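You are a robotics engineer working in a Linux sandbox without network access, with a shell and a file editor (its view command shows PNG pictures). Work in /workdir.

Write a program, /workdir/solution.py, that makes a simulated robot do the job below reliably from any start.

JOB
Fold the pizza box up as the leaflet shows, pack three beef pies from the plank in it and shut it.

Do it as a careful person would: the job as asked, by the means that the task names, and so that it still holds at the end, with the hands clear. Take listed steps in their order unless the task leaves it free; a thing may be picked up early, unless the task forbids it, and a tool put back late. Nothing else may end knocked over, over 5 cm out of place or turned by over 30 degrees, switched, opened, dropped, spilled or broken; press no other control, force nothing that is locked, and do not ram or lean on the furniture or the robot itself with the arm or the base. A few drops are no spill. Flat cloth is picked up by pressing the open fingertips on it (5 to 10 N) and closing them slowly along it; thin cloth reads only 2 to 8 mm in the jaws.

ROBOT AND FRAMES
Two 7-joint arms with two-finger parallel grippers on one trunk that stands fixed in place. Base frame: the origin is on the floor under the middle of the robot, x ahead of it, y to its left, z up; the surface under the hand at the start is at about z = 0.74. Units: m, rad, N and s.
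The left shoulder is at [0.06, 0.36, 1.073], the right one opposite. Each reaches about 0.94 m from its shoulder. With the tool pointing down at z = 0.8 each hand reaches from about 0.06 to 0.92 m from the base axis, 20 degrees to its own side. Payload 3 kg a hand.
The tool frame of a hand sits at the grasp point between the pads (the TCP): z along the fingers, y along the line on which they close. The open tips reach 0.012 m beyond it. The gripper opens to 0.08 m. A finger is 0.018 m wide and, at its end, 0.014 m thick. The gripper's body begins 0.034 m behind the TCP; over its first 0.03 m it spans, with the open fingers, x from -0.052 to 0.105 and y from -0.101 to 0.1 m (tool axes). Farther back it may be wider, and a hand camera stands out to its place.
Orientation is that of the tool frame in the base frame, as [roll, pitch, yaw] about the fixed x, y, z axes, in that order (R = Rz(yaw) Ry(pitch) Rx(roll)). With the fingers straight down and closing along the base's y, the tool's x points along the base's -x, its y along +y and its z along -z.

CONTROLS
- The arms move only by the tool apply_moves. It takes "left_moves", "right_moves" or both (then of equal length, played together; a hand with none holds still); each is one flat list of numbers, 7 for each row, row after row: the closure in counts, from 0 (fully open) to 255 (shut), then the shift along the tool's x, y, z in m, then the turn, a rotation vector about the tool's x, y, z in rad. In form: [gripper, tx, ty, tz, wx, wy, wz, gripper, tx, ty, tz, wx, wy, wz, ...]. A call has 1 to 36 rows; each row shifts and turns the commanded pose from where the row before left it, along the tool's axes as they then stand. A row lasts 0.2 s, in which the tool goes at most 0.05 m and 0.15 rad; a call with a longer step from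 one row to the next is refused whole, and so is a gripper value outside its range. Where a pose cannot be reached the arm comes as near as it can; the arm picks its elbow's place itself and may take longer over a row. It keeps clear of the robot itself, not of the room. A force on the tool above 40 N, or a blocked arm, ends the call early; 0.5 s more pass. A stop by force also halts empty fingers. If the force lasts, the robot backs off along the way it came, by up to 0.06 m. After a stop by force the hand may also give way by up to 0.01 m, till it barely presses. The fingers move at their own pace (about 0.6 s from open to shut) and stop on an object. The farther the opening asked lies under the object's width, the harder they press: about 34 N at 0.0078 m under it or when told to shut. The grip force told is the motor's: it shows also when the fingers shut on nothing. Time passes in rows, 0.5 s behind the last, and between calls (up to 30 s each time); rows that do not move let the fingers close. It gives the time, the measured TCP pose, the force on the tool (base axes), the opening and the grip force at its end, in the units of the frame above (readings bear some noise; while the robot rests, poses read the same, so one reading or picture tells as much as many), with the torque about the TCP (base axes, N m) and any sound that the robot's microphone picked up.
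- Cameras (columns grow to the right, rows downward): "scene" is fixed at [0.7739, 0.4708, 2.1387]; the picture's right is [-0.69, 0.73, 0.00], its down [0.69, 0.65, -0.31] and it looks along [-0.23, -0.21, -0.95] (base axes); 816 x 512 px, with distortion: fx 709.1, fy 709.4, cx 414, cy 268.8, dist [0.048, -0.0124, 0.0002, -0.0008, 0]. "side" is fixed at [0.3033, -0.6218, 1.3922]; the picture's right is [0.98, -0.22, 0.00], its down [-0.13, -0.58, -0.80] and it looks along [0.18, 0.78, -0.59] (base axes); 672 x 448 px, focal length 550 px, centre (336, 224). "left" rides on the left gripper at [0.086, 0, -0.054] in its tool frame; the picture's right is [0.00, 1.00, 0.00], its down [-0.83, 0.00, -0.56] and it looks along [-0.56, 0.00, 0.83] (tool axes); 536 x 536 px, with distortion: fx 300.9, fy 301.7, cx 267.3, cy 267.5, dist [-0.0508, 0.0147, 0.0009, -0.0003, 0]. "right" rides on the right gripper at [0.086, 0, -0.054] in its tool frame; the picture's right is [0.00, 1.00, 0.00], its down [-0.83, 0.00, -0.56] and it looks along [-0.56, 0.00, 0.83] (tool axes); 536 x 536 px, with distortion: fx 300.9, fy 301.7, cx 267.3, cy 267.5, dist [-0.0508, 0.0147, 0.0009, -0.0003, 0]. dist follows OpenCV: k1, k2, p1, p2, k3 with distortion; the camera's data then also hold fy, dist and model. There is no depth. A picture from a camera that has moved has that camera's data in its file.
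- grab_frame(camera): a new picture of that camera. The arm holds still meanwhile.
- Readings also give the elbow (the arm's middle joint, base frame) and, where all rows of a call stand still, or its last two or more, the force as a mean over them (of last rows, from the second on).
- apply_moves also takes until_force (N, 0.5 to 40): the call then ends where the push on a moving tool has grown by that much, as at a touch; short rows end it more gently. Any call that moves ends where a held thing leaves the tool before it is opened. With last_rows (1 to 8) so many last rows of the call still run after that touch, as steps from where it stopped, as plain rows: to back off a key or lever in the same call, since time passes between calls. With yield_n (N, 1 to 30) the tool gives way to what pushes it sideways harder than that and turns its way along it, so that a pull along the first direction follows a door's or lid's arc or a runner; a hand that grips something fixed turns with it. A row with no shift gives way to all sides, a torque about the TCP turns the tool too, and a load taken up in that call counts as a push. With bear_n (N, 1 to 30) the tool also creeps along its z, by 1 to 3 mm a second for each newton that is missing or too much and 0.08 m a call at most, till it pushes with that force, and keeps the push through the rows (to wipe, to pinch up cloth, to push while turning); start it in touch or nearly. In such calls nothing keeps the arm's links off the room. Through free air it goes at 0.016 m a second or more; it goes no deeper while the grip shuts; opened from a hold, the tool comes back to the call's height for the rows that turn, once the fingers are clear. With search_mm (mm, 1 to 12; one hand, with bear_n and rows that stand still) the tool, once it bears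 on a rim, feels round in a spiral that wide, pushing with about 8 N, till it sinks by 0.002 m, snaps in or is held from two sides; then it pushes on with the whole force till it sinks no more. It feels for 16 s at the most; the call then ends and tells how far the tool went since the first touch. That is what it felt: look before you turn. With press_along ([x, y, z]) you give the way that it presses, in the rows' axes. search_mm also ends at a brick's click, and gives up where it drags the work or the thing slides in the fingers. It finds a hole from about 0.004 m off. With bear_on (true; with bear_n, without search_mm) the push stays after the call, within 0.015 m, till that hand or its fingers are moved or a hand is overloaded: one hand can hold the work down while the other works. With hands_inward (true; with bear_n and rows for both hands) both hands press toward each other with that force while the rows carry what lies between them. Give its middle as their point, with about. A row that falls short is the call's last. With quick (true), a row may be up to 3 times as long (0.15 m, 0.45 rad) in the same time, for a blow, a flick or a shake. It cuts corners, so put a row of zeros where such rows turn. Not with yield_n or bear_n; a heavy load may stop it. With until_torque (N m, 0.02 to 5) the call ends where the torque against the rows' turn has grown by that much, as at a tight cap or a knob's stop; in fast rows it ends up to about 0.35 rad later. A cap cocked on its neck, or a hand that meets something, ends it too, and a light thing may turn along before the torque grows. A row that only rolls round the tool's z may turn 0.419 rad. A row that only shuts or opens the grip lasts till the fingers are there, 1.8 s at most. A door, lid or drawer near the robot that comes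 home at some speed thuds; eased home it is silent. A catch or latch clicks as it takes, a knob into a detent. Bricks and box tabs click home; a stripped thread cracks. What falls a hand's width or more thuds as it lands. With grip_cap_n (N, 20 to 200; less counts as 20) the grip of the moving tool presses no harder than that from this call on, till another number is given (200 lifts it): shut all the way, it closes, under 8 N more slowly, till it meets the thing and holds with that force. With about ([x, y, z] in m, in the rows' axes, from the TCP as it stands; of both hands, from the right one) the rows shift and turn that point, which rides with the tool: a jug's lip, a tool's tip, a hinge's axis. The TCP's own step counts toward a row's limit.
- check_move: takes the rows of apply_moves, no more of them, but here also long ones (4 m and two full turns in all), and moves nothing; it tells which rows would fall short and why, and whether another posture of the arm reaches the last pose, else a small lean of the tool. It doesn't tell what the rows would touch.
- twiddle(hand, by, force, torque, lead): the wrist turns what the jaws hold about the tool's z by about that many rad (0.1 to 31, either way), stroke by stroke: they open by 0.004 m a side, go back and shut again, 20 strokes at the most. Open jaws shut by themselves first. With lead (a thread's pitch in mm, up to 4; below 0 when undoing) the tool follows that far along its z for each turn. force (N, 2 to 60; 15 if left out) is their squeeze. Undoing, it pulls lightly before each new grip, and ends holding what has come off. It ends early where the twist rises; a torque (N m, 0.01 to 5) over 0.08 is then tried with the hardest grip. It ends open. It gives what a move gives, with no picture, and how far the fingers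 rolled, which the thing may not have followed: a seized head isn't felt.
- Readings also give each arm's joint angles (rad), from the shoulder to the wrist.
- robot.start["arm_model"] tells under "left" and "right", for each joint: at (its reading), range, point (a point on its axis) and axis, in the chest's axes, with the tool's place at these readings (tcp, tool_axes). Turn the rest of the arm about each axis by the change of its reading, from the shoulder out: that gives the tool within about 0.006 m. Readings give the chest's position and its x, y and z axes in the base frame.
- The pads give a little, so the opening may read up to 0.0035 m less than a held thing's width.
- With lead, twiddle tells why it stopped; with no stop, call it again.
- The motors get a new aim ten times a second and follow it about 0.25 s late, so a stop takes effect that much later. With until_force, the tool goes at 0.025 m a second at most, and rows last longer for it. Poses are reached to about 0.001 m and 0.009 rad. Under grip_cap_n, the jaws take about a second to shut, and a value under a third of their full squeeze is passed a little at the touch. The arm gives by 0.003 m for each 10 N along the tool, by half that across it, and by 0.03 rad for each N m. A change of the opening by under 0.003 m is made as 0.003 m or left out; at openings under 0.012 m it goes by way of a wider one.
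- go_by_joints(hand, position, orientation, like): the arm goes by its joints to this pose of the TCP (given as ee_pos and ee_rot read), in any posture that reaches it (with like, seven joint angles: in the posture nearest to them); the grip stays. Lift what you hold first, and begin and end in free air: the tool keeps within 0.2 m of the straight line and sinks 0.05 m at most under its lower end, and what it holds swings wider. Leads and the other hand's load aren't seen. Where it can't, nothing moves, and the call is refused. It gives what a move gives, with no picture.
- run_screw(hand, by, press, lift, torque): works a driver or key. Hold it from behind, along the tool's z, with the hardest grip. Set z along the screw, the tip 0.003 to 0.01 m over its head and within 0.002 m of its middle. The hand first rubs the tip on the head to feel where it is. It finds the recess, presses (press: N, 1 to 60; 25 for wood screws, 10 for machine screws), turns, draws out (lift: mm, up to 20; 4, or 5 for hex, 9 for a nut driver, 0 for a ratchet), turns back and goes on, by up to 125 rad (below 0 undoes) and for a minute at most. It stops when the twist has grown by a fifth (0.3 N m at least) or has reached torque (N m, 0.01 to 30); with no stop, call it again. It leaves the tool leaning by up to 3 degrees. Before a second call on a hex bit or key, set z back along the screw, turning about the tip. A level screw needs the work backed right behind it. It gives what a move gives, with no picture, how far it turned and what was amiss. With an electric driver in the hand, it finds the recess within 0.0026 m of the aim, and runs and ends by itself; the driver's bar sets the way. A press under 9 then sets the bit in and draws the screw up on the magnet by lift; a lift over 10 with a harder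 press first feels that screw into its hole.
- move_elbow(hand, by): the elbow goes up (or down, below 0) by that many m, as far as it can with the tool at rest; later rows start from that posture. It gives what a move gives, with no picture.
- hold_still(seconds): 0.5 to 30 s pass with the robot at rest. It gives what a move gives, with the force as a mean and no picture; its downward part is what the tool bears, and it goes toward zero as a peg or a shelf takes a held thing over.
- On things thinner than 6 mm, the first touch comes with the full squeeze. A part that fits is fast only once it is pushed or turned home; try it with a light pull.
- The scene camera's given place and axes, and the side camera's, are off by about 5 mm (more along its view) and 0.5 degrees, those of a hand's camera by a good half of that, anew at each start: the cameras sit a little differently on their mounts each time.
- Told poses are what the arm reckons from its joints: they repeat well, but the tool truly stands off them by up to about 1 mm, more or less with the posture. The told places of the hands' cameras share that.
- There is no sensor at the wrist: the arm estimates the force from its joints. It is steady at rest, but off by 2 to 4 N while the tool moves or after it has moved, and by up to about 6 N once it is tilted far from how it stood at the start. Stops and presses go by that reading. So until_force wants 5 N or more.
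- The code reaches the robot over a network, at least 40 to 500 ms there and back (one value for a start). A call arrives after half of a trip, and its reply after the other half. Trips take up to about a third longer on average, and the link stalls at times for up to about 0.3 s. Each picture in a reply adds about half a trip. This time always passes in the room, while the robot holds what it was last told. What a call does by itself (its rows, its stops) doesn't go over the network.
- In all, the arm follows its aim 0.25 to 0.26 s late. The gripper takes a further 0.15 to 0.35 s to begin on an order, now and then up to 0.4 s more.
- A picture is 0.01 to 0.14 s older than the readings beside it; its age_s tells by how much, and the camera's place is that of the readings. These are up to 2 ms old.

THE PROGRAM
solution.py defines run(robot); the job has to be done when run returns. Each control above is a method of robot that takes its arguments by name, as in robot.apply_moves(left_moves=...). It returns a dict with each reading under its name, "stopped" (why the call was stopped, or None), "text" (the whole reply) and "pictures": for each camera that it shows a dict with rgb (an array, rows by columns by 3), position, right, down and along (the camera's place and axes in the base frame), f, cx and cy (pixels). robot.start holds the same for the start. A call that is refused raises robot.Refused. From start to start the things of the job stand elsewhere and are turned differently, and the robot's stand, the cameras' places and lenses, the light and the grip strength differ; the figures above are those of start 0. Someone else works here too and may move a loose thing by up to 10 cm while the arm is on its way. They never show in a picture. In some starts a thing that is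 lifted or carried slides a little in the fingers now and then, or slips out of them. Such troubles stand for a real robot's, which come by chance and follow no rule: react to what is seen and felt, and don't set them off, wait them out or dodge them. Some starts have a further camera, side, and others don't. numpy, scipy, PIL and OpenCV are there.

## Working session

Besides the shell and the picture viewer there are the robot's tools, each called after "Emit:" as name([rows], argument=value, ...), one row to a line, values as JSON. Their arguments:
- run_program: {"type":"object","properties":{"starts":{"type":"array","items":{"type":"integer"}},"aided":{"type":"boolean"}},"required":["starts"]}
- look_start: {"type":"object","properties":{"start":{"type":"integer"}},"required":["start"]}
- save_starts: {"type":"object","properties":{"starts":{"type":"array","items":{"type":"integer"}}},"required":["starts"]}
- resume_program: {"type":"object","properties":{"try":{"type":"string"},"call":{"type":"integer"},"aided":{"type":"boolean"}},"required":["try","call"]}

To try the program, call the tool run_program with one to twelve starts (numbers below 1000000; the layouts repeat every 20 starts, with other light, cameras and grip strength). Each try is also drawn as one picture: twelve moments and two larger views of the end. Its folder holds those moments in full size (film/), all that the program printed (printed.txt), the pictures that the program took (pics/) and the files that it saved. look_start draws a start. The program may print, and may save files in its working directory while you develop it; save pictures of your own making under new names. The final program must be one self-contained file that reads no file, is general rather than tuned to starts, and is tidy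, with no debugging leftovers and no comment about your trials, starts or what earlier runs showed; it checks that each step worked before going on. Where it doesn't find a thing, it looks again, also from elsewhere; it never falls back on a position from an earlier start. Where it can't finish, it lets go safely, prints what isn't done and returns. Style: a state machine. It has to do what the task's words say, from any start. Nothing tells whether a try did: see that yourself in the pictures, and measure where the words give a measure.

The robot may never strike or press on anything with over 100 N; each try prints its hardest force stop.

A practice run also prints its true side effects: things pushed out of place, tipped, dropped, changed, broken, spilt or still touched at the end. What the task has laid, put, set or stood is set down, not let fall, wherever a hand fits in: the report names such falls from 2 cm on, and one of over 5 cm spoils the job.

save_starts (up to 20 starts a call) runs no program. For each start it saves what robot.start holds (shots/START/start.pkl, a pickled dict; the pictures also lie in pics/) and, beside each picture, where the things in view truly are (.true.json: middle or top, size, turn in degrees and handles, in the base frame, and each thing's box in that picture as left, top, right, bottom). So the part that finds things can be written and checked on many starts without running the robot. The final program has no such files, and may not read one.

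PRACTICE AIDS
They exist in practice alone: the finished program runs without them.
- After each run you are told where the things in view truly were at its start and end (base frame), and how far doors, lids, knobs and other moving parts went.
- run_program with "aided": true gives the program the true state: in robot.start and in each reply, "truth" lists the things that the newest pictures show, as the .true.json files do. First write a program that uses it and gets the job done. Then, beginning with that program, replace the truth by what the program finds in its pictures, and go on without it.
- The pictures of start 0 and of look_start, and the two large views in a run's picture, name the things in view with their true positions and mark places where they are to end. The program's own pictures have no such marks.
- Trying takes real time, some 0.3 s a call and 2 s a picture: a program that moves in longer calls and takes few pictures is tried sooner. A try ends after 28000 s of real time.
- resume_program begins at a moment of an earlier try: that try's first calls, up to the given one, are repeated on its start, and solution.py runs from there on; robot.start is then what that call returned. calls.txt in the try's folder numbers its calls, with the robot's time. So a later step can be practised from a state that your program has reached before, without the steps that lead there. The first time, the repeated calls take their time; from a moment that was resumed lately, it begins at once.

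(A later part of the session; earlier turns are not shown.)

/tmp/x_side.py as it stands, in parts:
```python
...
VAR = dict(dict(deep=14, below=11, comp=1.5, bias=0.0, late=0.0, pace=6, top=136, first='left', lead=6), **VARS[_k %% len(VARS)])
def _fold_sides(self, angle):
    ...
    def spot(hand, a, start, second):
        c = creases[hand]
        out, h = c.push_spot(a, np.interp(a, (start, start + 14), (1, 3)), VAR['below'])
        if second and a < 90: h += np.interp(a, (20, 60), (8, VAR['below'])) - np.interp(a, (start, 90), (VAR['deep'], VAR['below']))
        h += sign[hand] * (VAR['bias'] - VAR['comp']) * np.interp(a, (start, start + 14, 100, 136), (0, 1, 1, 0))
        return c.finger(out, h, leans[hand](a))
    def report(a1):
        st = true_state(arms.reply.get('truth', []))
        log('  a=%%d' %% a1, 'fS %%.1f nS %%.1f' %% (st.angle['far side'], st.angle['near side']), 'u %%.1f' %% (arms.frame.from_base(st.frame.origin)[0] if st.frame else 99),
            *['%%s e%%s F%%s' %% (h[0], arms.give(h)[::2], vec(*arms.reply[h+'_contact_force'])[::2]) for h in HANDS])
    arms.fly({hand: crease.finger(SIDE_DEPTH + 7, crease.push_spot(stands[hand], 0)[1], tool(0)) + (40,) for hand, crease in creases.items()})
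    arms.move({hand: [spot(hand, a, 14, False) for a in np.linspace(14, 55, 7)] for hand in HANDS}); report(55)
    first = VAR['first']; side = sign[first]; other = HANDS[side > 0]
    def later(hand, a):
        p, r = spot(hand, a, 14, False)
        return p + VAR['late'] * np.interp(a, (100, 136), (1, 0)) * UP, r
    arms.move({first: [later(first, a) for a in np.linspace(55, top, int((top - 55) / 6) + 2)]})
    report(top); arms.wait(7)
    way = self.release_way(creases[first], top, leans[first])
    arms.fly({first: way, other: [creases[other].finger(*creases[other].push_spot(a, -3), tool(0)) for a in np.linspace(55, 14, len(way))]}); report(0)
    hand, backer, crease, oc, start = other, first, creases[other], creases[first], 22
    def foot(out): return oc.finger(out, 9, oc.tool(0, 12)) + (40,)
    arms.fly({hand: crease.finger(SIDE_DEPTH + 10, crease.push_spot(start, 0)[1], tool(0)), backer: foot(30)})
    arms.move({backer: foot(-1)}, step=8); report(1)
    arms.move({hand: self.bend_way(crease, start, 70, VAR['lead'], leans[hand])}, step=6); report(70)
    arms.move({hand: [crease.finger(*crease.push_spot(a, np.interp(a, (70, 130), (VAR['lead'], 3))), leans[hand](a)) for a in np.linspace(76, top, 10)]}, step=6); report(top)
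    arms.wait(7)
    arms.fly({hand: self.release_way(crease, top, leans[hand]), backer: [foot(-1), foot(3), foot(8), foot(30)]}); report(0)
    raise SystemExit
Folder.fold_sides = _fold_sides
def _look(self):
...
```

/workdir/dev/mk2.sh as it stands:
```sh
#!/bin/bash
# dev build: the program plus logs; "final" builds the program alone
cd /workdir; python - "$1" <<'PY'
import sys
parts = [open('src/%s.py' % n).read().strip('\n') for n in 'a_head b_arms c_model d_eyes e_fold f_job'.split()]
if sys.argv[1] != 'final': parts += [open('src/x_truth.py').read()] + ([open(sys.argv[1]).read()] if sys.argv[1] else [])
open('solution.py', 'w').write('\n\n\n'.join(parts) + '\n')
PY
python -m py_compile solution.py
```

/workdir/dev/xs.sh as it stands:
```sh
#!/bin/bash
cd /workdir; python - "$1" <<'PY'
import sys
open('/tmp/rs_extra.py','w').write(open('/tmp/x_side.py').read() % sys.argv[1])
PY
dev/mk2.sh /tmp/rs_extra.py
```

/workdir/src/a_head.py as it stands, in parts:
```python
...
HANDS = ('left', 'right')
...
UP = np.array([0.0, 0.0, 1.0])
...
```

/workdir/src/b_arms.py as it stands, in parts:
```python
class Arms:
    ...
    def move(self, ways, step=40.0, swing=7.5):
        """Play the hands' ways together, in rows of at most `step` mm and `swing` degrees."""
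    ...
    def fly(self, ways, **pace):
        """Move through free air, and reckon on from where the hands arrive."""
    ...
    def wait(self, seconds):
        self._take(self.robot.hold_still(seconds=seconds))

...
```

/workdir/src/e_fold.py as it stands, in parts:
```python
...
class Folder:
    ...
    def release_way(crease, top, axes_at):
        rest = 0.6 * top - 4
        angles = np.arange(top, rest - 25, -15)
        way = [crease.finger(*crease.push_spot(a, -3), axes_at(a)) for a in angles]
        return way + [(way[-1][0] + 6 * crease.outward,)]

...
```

Emit:
run_program(starts=[13,33,53,73], aided=true)

```text
start 13: the program ran to its end; ended at 60 s after 23 calls; force stops 0; side effects: none; picture: runs/144_start13/film.png
truly, at the start (base frame, m): pizza box middle [0.462, -0.012, 0.741], turned -177.0 degrees; beef pie middle [0.536, 0.318, 0.766], turned -100.0 degrees; pizza box inside top [0.462, -0.014, 0.743], turned -177.0 degrees; beef pie middle [0.344, 0.354, 0.766], turned -20.0 degrees; beef pie middle [0.438, 0.324, 0.766], turned -60.0 degrees; plank middle [0.439, 0.33, 0.746], turned 80.0 degrees; pizza box right side middle [0.347, -0.018, 0.741], turned to 0.0 degrees (shut 90.0, open 0.0); pizza box back wall middle [0.468, -0.133, 0.741], turned to -0.0 degrees (shut 90.0, open 0.0); pizza box right back ear middle [0.353, -0.138, 0.741], turned to 0.0 degrees (shut 90.0, open 0.0); pizza box front wall middle [0.456, 0.108, 0.741], turned to -0.0 degrees (shut 90.0, open 0.0); pizza box right front ear middle [0.341, 0.104, 0.741], turned to -0.0 degrees (shut 90.0, open 0.0); pizza box left side middle [0.578, -0.007, 0.741], turned to 0.0 degrees (shut 90.0, open 0.0); pizza box wall top middle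 [0.455, 0.136, 0.741], turned to -0.0 degrees (shut 90.0, open 0.0); pizza box left back ear middle [0.584, -0.127, 0.741], turned to 0.0 degrees (shut 90.0, open 0.0); pizza box inner wall middle [0.453, 0.162, 0.741], turned to 0.0 degrees (shut 90.0, open 0.0); pizza box lid middle [0.474, -0.248, 0.741], turned to 0.0 degrees (shut 90.0, open 0.0)
truly, at the end (base frame, m): pizza box middle [0.433, -0.018, 0.742], turned -180.0 degrees; beef pie middle [0.536, 0.318, 0.766], turned -100.0 degrees; pizza box inside top [0.433, -0.02, 0.743], turned -180.0 degrees; beef pie middle [0.344, 0.354, 0.766], turned -20.0 degrees; beef pie middle [0.438, 0.324, 0.766], turned -60.0 degrees; pizza box right side middle [0.318, -0.019, 0.749], turned to 18.7 degrees (shut 90.0, open 0.0); pizza box left side middle [0.528, -0.017, 0.765], turned to 81.9 degrees (shut 90.0, open 0.0); pizza box right back ear middle [0.319, -0.139, 0.749], turned to 0.0 degrees (shut 90.0, open 0.0); pizza box left back ear middle [0.529, -0.138, 0.765], turned to -0.9 degrees (shut 90.0, open 0.0); pizza box right front ear middle [0.317, 0.103, 0.749], turned to 0.0 degrees (shut 90.0, open 0.0); pizza box left front ear middle [0.527, 0.105, 0.765], turned to -0.9 degrees (shut 90.0, open 0.0); pizza box front wall middle [0.432, 0.103, 0.742], turned to 0.0 degrees (shut 90.0, open 0.0); pizza box back wall middle [0.434, -0.139, 0.742], turned to -0.0 degrees (shut 90.0, open 0.0); pizza box wall top middle [0.431, 0.13, 0.742], turned to -0.0 degrees (shut 90.0, open 0.0); box leaflet middle [0.769, -0.043, 0.873], turned -85.0 degrees; pizza box inner wall middle [0.431, 0.157, 0.742], turned to -0.0 degrees (shut 90.0, open 0.0)
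truly, parts that move: pizza box right side turns from 90 (shut) to 0 (open) degrees: 0 at the start, 0 to 52.2 on the way, 18.7 at the end; pizza box back wall turns from 90 (shut) to 0 (open) degrees: -0 at the start, -0.7 to 2.5 on the way, -0 at the end; pizza box right back ear turns from 90 (shut) to 0 (open) degrees: 0 at the start, 0 to 0 on the way, 0 at the end; pizza box front wall turns from 90 (shut) to 0 (open) degrees: -0 at the start, -0 to 0.1 on the way, 0 at the end; pizza box right front ear turns from 90 (shut) to 0 (open) degrees: -0 at the start, -0 to -0 on the way, 0 at the end; pizza box left side turns from 90 (shut) to 0 (open) degrees: 0 at the start, 0 to 139.4 on the way, 81.9 at the end; pizza box wall top turns from 90 (shut) to 0 (open) degrees: -0 at the start, -0 to -0 on the way, -0 at the end; pizza box left back ear turns from 90 (shut) to 0 (open) degrees: 0 at the start, -7.4 to 0 on the way, -0.9 at the end

start 33: the program ran to its end; ended at 61 s after 23 calls; force stops 0; side effects: none; picture: runs/144_start33/film.png
truly, at the start (base frame, m): pizza box middle [0.462, -0.012, 0.741], turned -177.0 degrees; beef pie middle [0.536, 0.319, 0.766], turned -100.0 degrees; pizza box inside top [0.462, -0.014, 0.743], turned -177.0 degrees; beef pie middle [0.343, 0.354, 0.766], turned -20.0 degrees; beef pie middle [0.438, 0.325, 0.766], turned -60.0 degrees; plank middle [0.439, 0.33, 0.746], turned 80.0 degrees; pizza box left side middle [0.578, -0.006, 0.741], turned to 0.0 degrees (shut 90.0, open 0.0); pizza box left back ear middle [0.584, -0.126, 0.741], turned to 0.0 degrees (shut 90.0, open 0.0); box leaflet middle [0.769, -0.042, 0.873], turned -85.0 degrees; pizza box back wall middle [0.468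, -0.133, 0.741], turned to -0.0 degrees (shut 90.0, open 0.0); pizza box left front ear middle [0.571, 0.116, 0.741], turned to -0.0 degrees (shut 90.0, open 0.0); pizza box front wall middle [0.456, 0.108, 0.741], turned to -0.0 degrees (shut 90.0, open 0.0); pizza box wall top middle [0.455, 0.136, 0.741], turned to -0.0 degrees (shut 90.0, open 0.0); pizza box right side middle [0.347, -0.018, 0.741], turned to 0.0 degrees (shut 90.0, open 0.0); pizza box inner wall middle [0.453, 0.163, 0.741], turned to 0.0 degrees (shut 90.0, open 0.0); pizza box right back ear middle [0.353, -0.138, 0.741], turned to 0.0 degrees (shut 90.0, open 0.0)
truly, at the end (base frame, m): pizza box middle [0.464, -0.02, 0.742], turned 180.0 degrees; beef pie middle [0.536, 0.319, 0.766], turned -100.0 degrees; pizza box inside top [0.464, -0.022, 0.743], turned 180.0 degrees; beef pie middle [0.343, 0.354, 0.766], turned -20.0 degrees; beef pie middle [0.438, 0.325, 0.766], turned -60.0 degrees; pizza box left side middle [0.558, -0.02, 0.766], turned to 83.6 degrees (shut 90.0, open 0.0); pizza box right side middle [0.354, -0.02, 0.757], turned to 41.0 degrees (shut 90.0, open 0.0); pizza box left front ear middle [0.559, 0.102, 0.765], turned to -1.3 degrees (shut 90.0, open 0.0); pizza box left back ear middle [0.558, -0.141, 0.765], turned to -1.3 degrees (shut 90.0, open 0.0); pizza box right front ear middle [0.355, 0.103, 0.757], turned to -0.0 degrees (shut 90.0, open 0.0); pizza box right back ear middle [0.354, -0.14, 0.757], turned to 0.0 degrees (shut 90.0, open 0.0); pizza box front wall middle [0.464, 0.101, 0.742], turned to 0.6 degrees (shut 90.0, open 0.0); pizza box back wall middle [0.463, -0.141, 0.742], turned to -0.0 degrees (shut 90.0, open 0.0); pizza box wall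 top middle [0.464, 0.128, 0.742], turned to 0.0 degrees (shut 90.0, open 0.0); pizza box inner wall middle [0.464, 0.155, 0.742], turned to 0.0 degrees (shut 90.0, open 0.0); box leaflet middle [0.769, -0.042, 0.873], turned -85.0 degrees
truly, parts that move: pizza box left side turns from 90 (shut) to 0 (open) degrees: 0 at the start, 0 to 140.7 on the way, 83.6 at the end; pizza box left back ear turns from 90 (shut) to 0 (open) degrees: 0 at the start, -10 to 0 on the way, -1.3 at the end; pizza box back wall turns from 90 (shut) to 0 (open) degrees: -0 at the start, -0.7 to 1.1 on the way, -0 at the end; pizza box left front ear turns from 90 (shut) to 0 (open) degrees: -0 at the start, -9.7 to 0.1 on the way, -1.3 at the end; pizza box front wall turns from 90 (shut) to 0 (open) degrees: -0 at the start, -0 to 0.6 on the way, 0.6 at the end; pizza box wall top turns from 90 (shut) to 0 (open) degrees: -0 at the start, -0 to -0 on the way, 0 at the end; pizza box right side turns from 90 (shut) to 0 (open) degrees: 0 at the start, 0 to 72.7 on the way, 41 at the end; pizza box inner wall turns from 90 (shut) to 0 (open) degrees: 0 at the start, 0 to 0 on the way, 0 at the end

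start 53: the program ran to its end; ended at 61 s after 23 calls; force stops 0; side effects: none; picture: runs/144_start53/film.png
truly, at the start (base frame, m): pizza box middle [0.462, -0.012, 0.741], turned -177.0 degrees; beef pie middle [0.536, 0.319, 0.766], turned -100.0 degrees; pizza box inside top [0.462, -0.014, 0.743], turned -177.0 degrees; beef pie middle [0.343, 0.354, 0.766], turned -20.0 degrees; beef pie middle [0.438, 0.325, 0.766], turned -60.0 degrees; pizza box back wall middle [0.468, -0.133, 0.741], turned to -0.0 degrees (shut 90.0, open 0.0); pizza box left back ear middle [0.584, -0.126, 0.741], turned to 0.0 degrees (shut 90.0, open 0.0); pizza box left side middle [0.578, -0.006, 0.741], turned to 0.0 degrees (shut 90.0, open 0.0); plank middle [0.439, 0.33, 0.746], turned 80.0 degrees; pizza box right back ear middle [0.353, -0.138, 0.741], turned to 0.0 degrees (shut 90.0, open 0.0); pizza box right side middle [0.347, -0.018, 0.741], turned to 0.0 degrees (shut 90.0, open 0.0); pizza box lid middle [0.474, -0.248, 0.741], turned to 0.0 degrees (shut 90.0, open 0.0); pizza box front wall middle [0.456, 0.108, 0.741], turned to -0.0 degrees (shut 90.0, open 0.0); pizza box left lid wing middle [0.58, -0.246, 0.741], turned to 0.0 degrees (shut 90.0, open 0.0); box leaflet middle [0.769, -0.042, 0.873], turned -85.0 degrees; pizza box left front ear middle [0.571, 0.116, 0.741], turned to -0.0 degrees (shut 90.0, open 0.0)
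truly, at the end (base frame, m): pizza box middle [0.441, -0.02, 0.742], turned 180.0 degrees; beef pie middle [0.536, 0.319, 0.766], turned -100.0 degrees; pizza box inside top [0.441, -0.022, 0.743], turned 180.0 degrees; beef pie middle [0.343, 0.354, 0.766], turned -20.0 degrees; beef pie middle [0.438, 0.325, 0.766], turned -60.0 degrees; pizza box left side middle [0.536, -0.021, 0.765], turned to 81.1 degrees (shut 90.0, open 0.0); pizza box right side middle [0.346, -0.02, 0.765], turned to 80.6 degrees (shut 90.0, open 0.0); pizza box left front ear middle [0.537, 0.102, 0.765], turned to -0.9 degrees (shut 90.0, open 0.0); pizza box left back ear middle [0.536, -0.141, 0.765], turned to -0.9 degrees (shut 90.0, open 0.0); pizza box right back ear middle [0.344, -0.14, 0.765], turned to -1.0 degrees (shut 90.0, open 0.0); pizza box right front ear middle [0.346, 0.103, 0.765], turned to -1.0 degrees (shut 90.0, open 0.0); pizza box front wall middle [0.442, 0.101, 0.742], turned to 0.0 degrees (shut 90.0, open 0.0); pizza box back wall middle [0.44, -0.141, 0.742], turned to -0.0 degrees (shut 90.0, open 0.0); pizza box wall top middle [0.442, 0.128, 0.742], turned to -0.0 degrees (shut 90.0, open 0.0); box leaflet middle [0.769, -0.042, 0.873], turned -85.0 degrees; pizza box inner wall middle [0.442, 0.155, 0.742], turned to -0.0 degrees (shut 90.0, open 0.0)
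truly, parts that move: pizza box back wall turns from 90 (shut) to 0 (open) degrees: -0 at the start, -0.8 to -0 on the way, -0 at the end; pizza box left back ear turns from 90 (shut) to 0 (open) degrees: 0 at the start, -5.4 to 0 on the way, -0.9 at the end; pizza box left side turns from 90 (shut) to 0 (open) degrees: 0 at the start, 0 to 138.1 on the way, 81.1 at the end; pizza box right back ear turns from 90 (shut) to 0 (open) degrees: 0 at the start, -4 to 0 on the way, -1 at the end; pizza box right side turns from 90 (shut) to 0 (open) degrees: 0 at the start, 0 to 137.2 on the way, 80.6 at the end; pizza box lid turns from 90 (shut) to 0 (open) degrees: 0 at the start, 0 to 0 on the way, 0 at the end; pizza box front wall turns from 90 (shut) to 0 (open) degrees: -0 at the start, -0 to 0.1 on the way, 0 at the end; pizza box left lid wing turns from 90 (shut) to 0 (open) degrees: 0 at the start, 0 to 0 on the way, 0 at the end

start 73: the program ran to its end; ended at 60 s after 23 calls; force stops 0; side effects: none; picture: runs/144_start73/film.png
truly, at the start (base frame, m): pizza box middle [0.462, -0.012, 0.741], turned -177.0 degrees; beef pie middle [0.536, 0.318, 0.766], turned -100.0 degrees; pizza box inside top [0.462, -0.014, 0.743], turned -177.0 degrees; beef pie middle [0.344, 0.354, 0.766], turned -20.0 degrees; beef pie middle [0.438, 0.324, 0.766], turned -60.0 degrees; box leaflet middle [0.769, -0.043, 0.873], turned -85.0 degrees; pizza box left side middle [0.578, -0.007, 0.741], turned to 0.0 degrees (shut 90.0, open 0.0); pizza box left back ear middle [0.584, -0.127, 0.741], turned to 0.0 degrees (shut 90.0, open 0.0); pizza box left front ear middle [0.571, 0.116, 0.741], turned to -0.0 degrees (shut 90.0, open 0.0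); pizza box back wall middle [0.468, -0.133, 0.741], turned to -0.0 degrees (shut 90.0, open 0.0); pizza box front wall middle [0.456, 0.108, 0.741], turned to -0.0 degrees (shut 90.0, open 0.0); pizza box left lid wing middle [0.58, -0.246, 0.741], turned to 0.0 degrees (shut 90.0, open 0.0); plank middle [0.439, 0.33, 0.746], turned 80.0 degrees; pizza box wall top middle [0.455, 0.136, 0.741], turned to -0.0 degrees (shut 90.0, open 0.0); pizza box inner wall middle [0.453, 0.162, 0.741], turned to 0.0 degrees (shut 90.0, open 0.0); pizza box lid middle [0.474, -0.248, 0.741], turned to 0.0 degrees (shut 90.0, open 0.0)
truly, at the end (base frame, m): pizza box middle [0.429, -0.022, 0.741], turned -180.0 degrees; beef pie middle [0.536, 0.318, 0.766], turned -100.0 degrees; pizza box inside top [0.429, -0.023, 0.743], turned -180.0 degrees; beef pie middle [0.438, 0.324, 0.766], turned -60.0 degrees; pizza box right side middle [0.335, -0.022, 0.766], turned to 83.2 degrees (shut 90.0, open 0.0); pizza box left side middle [0.525, -0.021, 0.765], turned to 80.6 degrees (shut 90.0, open 0.0); pizza box right front ear middle [0.334, 0.1, 0.765], turned to -0.9 degrees (shut 90.0, open 0.0); pizza box right back ear middle [0.336, -0.142, 0.765], turned to -0.9 degrees (shut 90.0, open 0.0); pizza box left front ear middle [0.524, 0.102, 0.765], turned to -1.0 degrees (shut 90.0, open 0.0); pizza box left back ear middle [0.526, -0.141, 0.765], turned to -1.0 degrees (shut 90.0, open 0.0); pizza box front wall middle [0.428, 0.099, 0.742], turned to 0.0 degrees (shut 90.0, open 0.0); pizza box back wall middle [0.43, -0.142, 0.741], turned to -0.0 degrees (shut 90.0, open 0.0); pizza box wall top middle [0.428, 0.127, 0.742], turned to 0.0 degrees (shut 90.0, open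 0.0); box leaflet middle [0.769, -0.043, 0.873], turned -85.0 degrees; pizza box inner wall middle [0.428, 0.154, 0.742], turned to -0.0 degrees (shut 90.0, open 0.0); pizza box right lid wing middle [0.325, -0.262, 0.742], turned to 0.3 degrees (shut 90.0, open 0.0)
truly, parts that move: pizza box left side turns from 90 (shut) to 0 (open) degrees: 0 at the start, 0 to 137.2 on the way, 80.6 at the end; pizza box left back ear turns from 90 (shut) to 0 (open) degrees: 0 at the start, -4.1 to 0 on the way, -1 at the end; pizza box left front ear turns from 90 (shut) to 0 (open) degrees: -0 at the start, -3.9 to 0.2 on the way, -1 at the end; pizza box back wall turns from 90 (shut) to 0 (open) degrees: -0 at the start, -0.6 to -0 on the way, -0 at the end; pizza box front wall turns from 90 (shut) to 0 (open) degrees: -0 at the start, -0 to 0.3 on the way, 0 at the end; pizza box left lid wing turns from 90 (shut) to 0 (open) degrees: 0 at the start, 0 to 0 on the way, 0 at the end; pizza box wall top turns from 90 (shut) to 0 (open) degrees: -0 at the start, -0 to -0 on the way, 0 at the end; pizza box inner wall turns from 90 (shut) to 0 (open) degrees: 0 at the start, 0 to 0 on the way, -0 at the end
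```

```bash
cd /workdir; for d in $(ls -d runs/* | tail -4); do echo $d; cat $d/log.txt $d/printed.txt| cut -c1-200; done
```

```text
runs/144_start13
[462.3 -12.4   3. ] {'deep': 14, 'below': 11, 'comp': 1.5, 'bias': 0.0, 'late': 3, 'pace': 6, 'top': 136, 'first': 'left', 'lead': 6}
  a=55 fS 52.3 nS 52.2 u 0.8 l e[4.7 3.3] F[6.8 3.4] r e[-3.7  0.7] F[-13.3   4.7]
  a=136 fS 137.5 nS 48.6 u 5.4 l e[3.7 3.7] F[0.4 8.8] r e[-1.6 -1.3] F[-4.5 -1.2]
  a=0 fS 81.9 nS 10.8 u -5.2 l e[0. 0.] F[-3.2  0.2] r e[0. 0.] F[0.3 1.9]
  a=1 fS 81.9 nS 11.0 u -12.8 l e[ 0.3 -0.7] F[-3.2  0.3] r e[ 0.1 -0.2] F[1.3 0.4]
  a=70 fS 81.9 nS 18.7 u -2.4 l e[ 0.1 -0.9] F[-3.2  0.3] r e[-0.3 -1.6] F[-2.1 -1. ]
  a=136 fS 81.9 nS 18.7 u -3.2 l e[-0.2 -0.7] F[-2.6  0.6] r e[-0.7 -0.6] F[-1.4 -0.1]
  a=0 fS 81.9 nS 18.7 u -3.2 l e[0. 0.] F[-3.9  0.3] r e[0. 0.] F[0.5 0.5]
runs/144_start33
[462.2 -12.4   2.9] {'deep': 14, 'below': 11, 'comp': 1.5, 'bias': 0.0, 'late': 0.0, 'pace': 6, 'top': 136, 'first': 'left', 'lead': 6}
  a=55 fS 52.0 nS 52.9 u 0.7 l e[5.1 3.4] F[11.5  4.2] r e[-3.4  0.7] F[-12.2   5.3]
  a=136 fS 137.1 nS 50.5 u 4.1 l e[4.3 2.9] F[ 7.9 10.4] r e[-1.7 -1.2] F[-5.  -1.1]
  a=0 fS 81.9 nS 26.5 u 1.5 l e[0. 0.] F[-1.9  1.4] r e[0. 0.] F[ 0.2 -0.8]
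  a=1 fS 81.9 nS 26.4 u -3.7 l e[-0.1 -0.3] F[1.2 2.3] r e[-0.1  0. ] F[-0.3 -1.9]
  a=70 fS 94.8 nS 72.7 u 1.7 l e[3.  0.1] F[6.  1.2] r e[-2.3  0.5] F[-5.3  0.3]
  a=136 fS 138.0 nS 71.6 u 20.3 l e[11.3  4.9] F[20.7  3.4] r e[-8.4 -0. ] F[-26.5   1.1]
  a=0 fS 83.6 nS 41.0 u 27.9 l e[0. 0.] F[-0.6  0.9] r e[0. 0.] F[-0.1 -1.5]
runs/144_start53
[462.2 -12.4   2.9] {'deep': 14, 'below': 11, 'comp': 1.5, 'bias': 0.0, 'late': -3, 'pace': 6, 'top': 136, 'first': 'left', 'lead': 3}
  a=55 fS 54.1 nS 52.8 u 1.3 l e[4.4 3.8] F[9.3 4.1] r e[-3.4  0.9] F[-8.   4.4]
  a=136 fS 136.5 nS 51.7 u 2.9 l e[4.7 2.9] F[7.7 2.3] r e[-2.4 -0.1] F[-4.7  2.9]
  a=0 fS 81.2 nS 27.8 u 0.9 l e[0. 0.] F[-0.6  1.8] r e[0. 0.] F[1.5 2.9]
  a=1 fS 81.2 nS 27.7 u -3.5 l e[ 0.2 -0.1] F[ 2.6 -0.7] r e[0.1 0. ] F[1.  3.1]
  a=70 fS 88.4 nS 72.1 u -0.1 l e[2.3 0.5] F[5.9 0.7] r e[-1.7 -0.4] F[-5.6  0.7]
  a=136 fS 88.9 nS 136.1 u 0.3 l e[2.5 0.7] F[4.8 0.1] r e[-2.2  2.1] F[-7.3  5.6]
  a=0 fS 81.1 nS 80.6 u 6.3 l e[0. 0.] F[0.  0.6] r e[0. 0.] F[0.4 1.2]
runs/144_start73
[462.2 -12.4   2.9] {'deep': 14, 'below': 11, 'comp': 1.5, 'bias': 0.0, 'late': 0.0, 'pace': 6, 'top': 136, 'first': 'right', 'lead': 6}
  a=55 fS 53.6 nS 52.6 u 0.9 l e[5.  4.3] F[10.2  3.2] r e[-3.9  0.1] F[-10.7   3.3]
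  a=136 fS 49.8 nS 138.9 u -3.7 l e[2.9 2. ] F[6.3 0.5] r e[-2.9  2.5] F[-9.2 10. ]
  a=0 fS 25.2 nS 83.3 u -2.7 l e[0. 0.] F[ 0.3 -0.4] r e[0. 0.] F[ 1.9 -0.4]
  a=1 fS 25.2 nS 83.3 u 5.5 l e[0.2 0. ] F[ 0.2 -0.2] r e[1.1 0.2] F[-2.2 -0.9]
  a=70 fS 74.9 nS 93.2 u 0.9 l e[3.  2.1] F[6.2 2.4] r e[-1.7 -0.3] F[-6.9  1. ]
  a=136 fS 135.9 nS 93.2 u 1.7 l e[3.8 3. ] F[5.4 3.3] r e[-0.8 -0.3] F[-4.2  1.4]
  a=0 fS 80.6 nS 83.2 u -6.5 l e[0. 0.] F[-0.2 -0.5] r e[0. 0.] F[ 0.9 -0.7]
```

```bash
cd /workdir; python - <<'EOF'
s=open('/tmp/x_side.py').read()
a=s.index("    first = VAR['first']"); b=s.index("Folder.fold_sides = _fold_sides")
s=s[:a]+'''    first = VAR['first']; side = sign[first]; other = HANDS[side > 0]
    def later(hand, a, late):
        p, r = spot(hand, a, 14, False)
        return p + late * np.interp(a, (100, 136), (1, 0)) * UP, r
    arms.move({first: [later(first, a, 0) for a in np.linspace(55, VAR['hold'], int((VAR['hold'] - 55) / 6) + 2)]})
    report(VAR['hold'])
    arms.move({other: [later(other, a, VAR['late']) for a in np.linspace(55, top, 15)], first: [later(first, max(a, VAR['hold']), 0) for a in np.linspace(55, top, 15)]})
    report(top); arms.wait(7)
    arms.fly({hand: self.release_way(crease, top, leans[hand]) for hand, crease in creases.items()}); report(0)
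    raise SystemExit
'''+s[b:]
s=s.replace("lead=6)","lead=6, hold=125)")
open('/tmp/x_side.py','w').write(s)
EOF
rm -rf /tmp/var_*; dev/xs.sh "[dict(first=f, late=x) for f in HANDS for x in (0, 3.5, -3.5)]"
```

```text
(no output)
```

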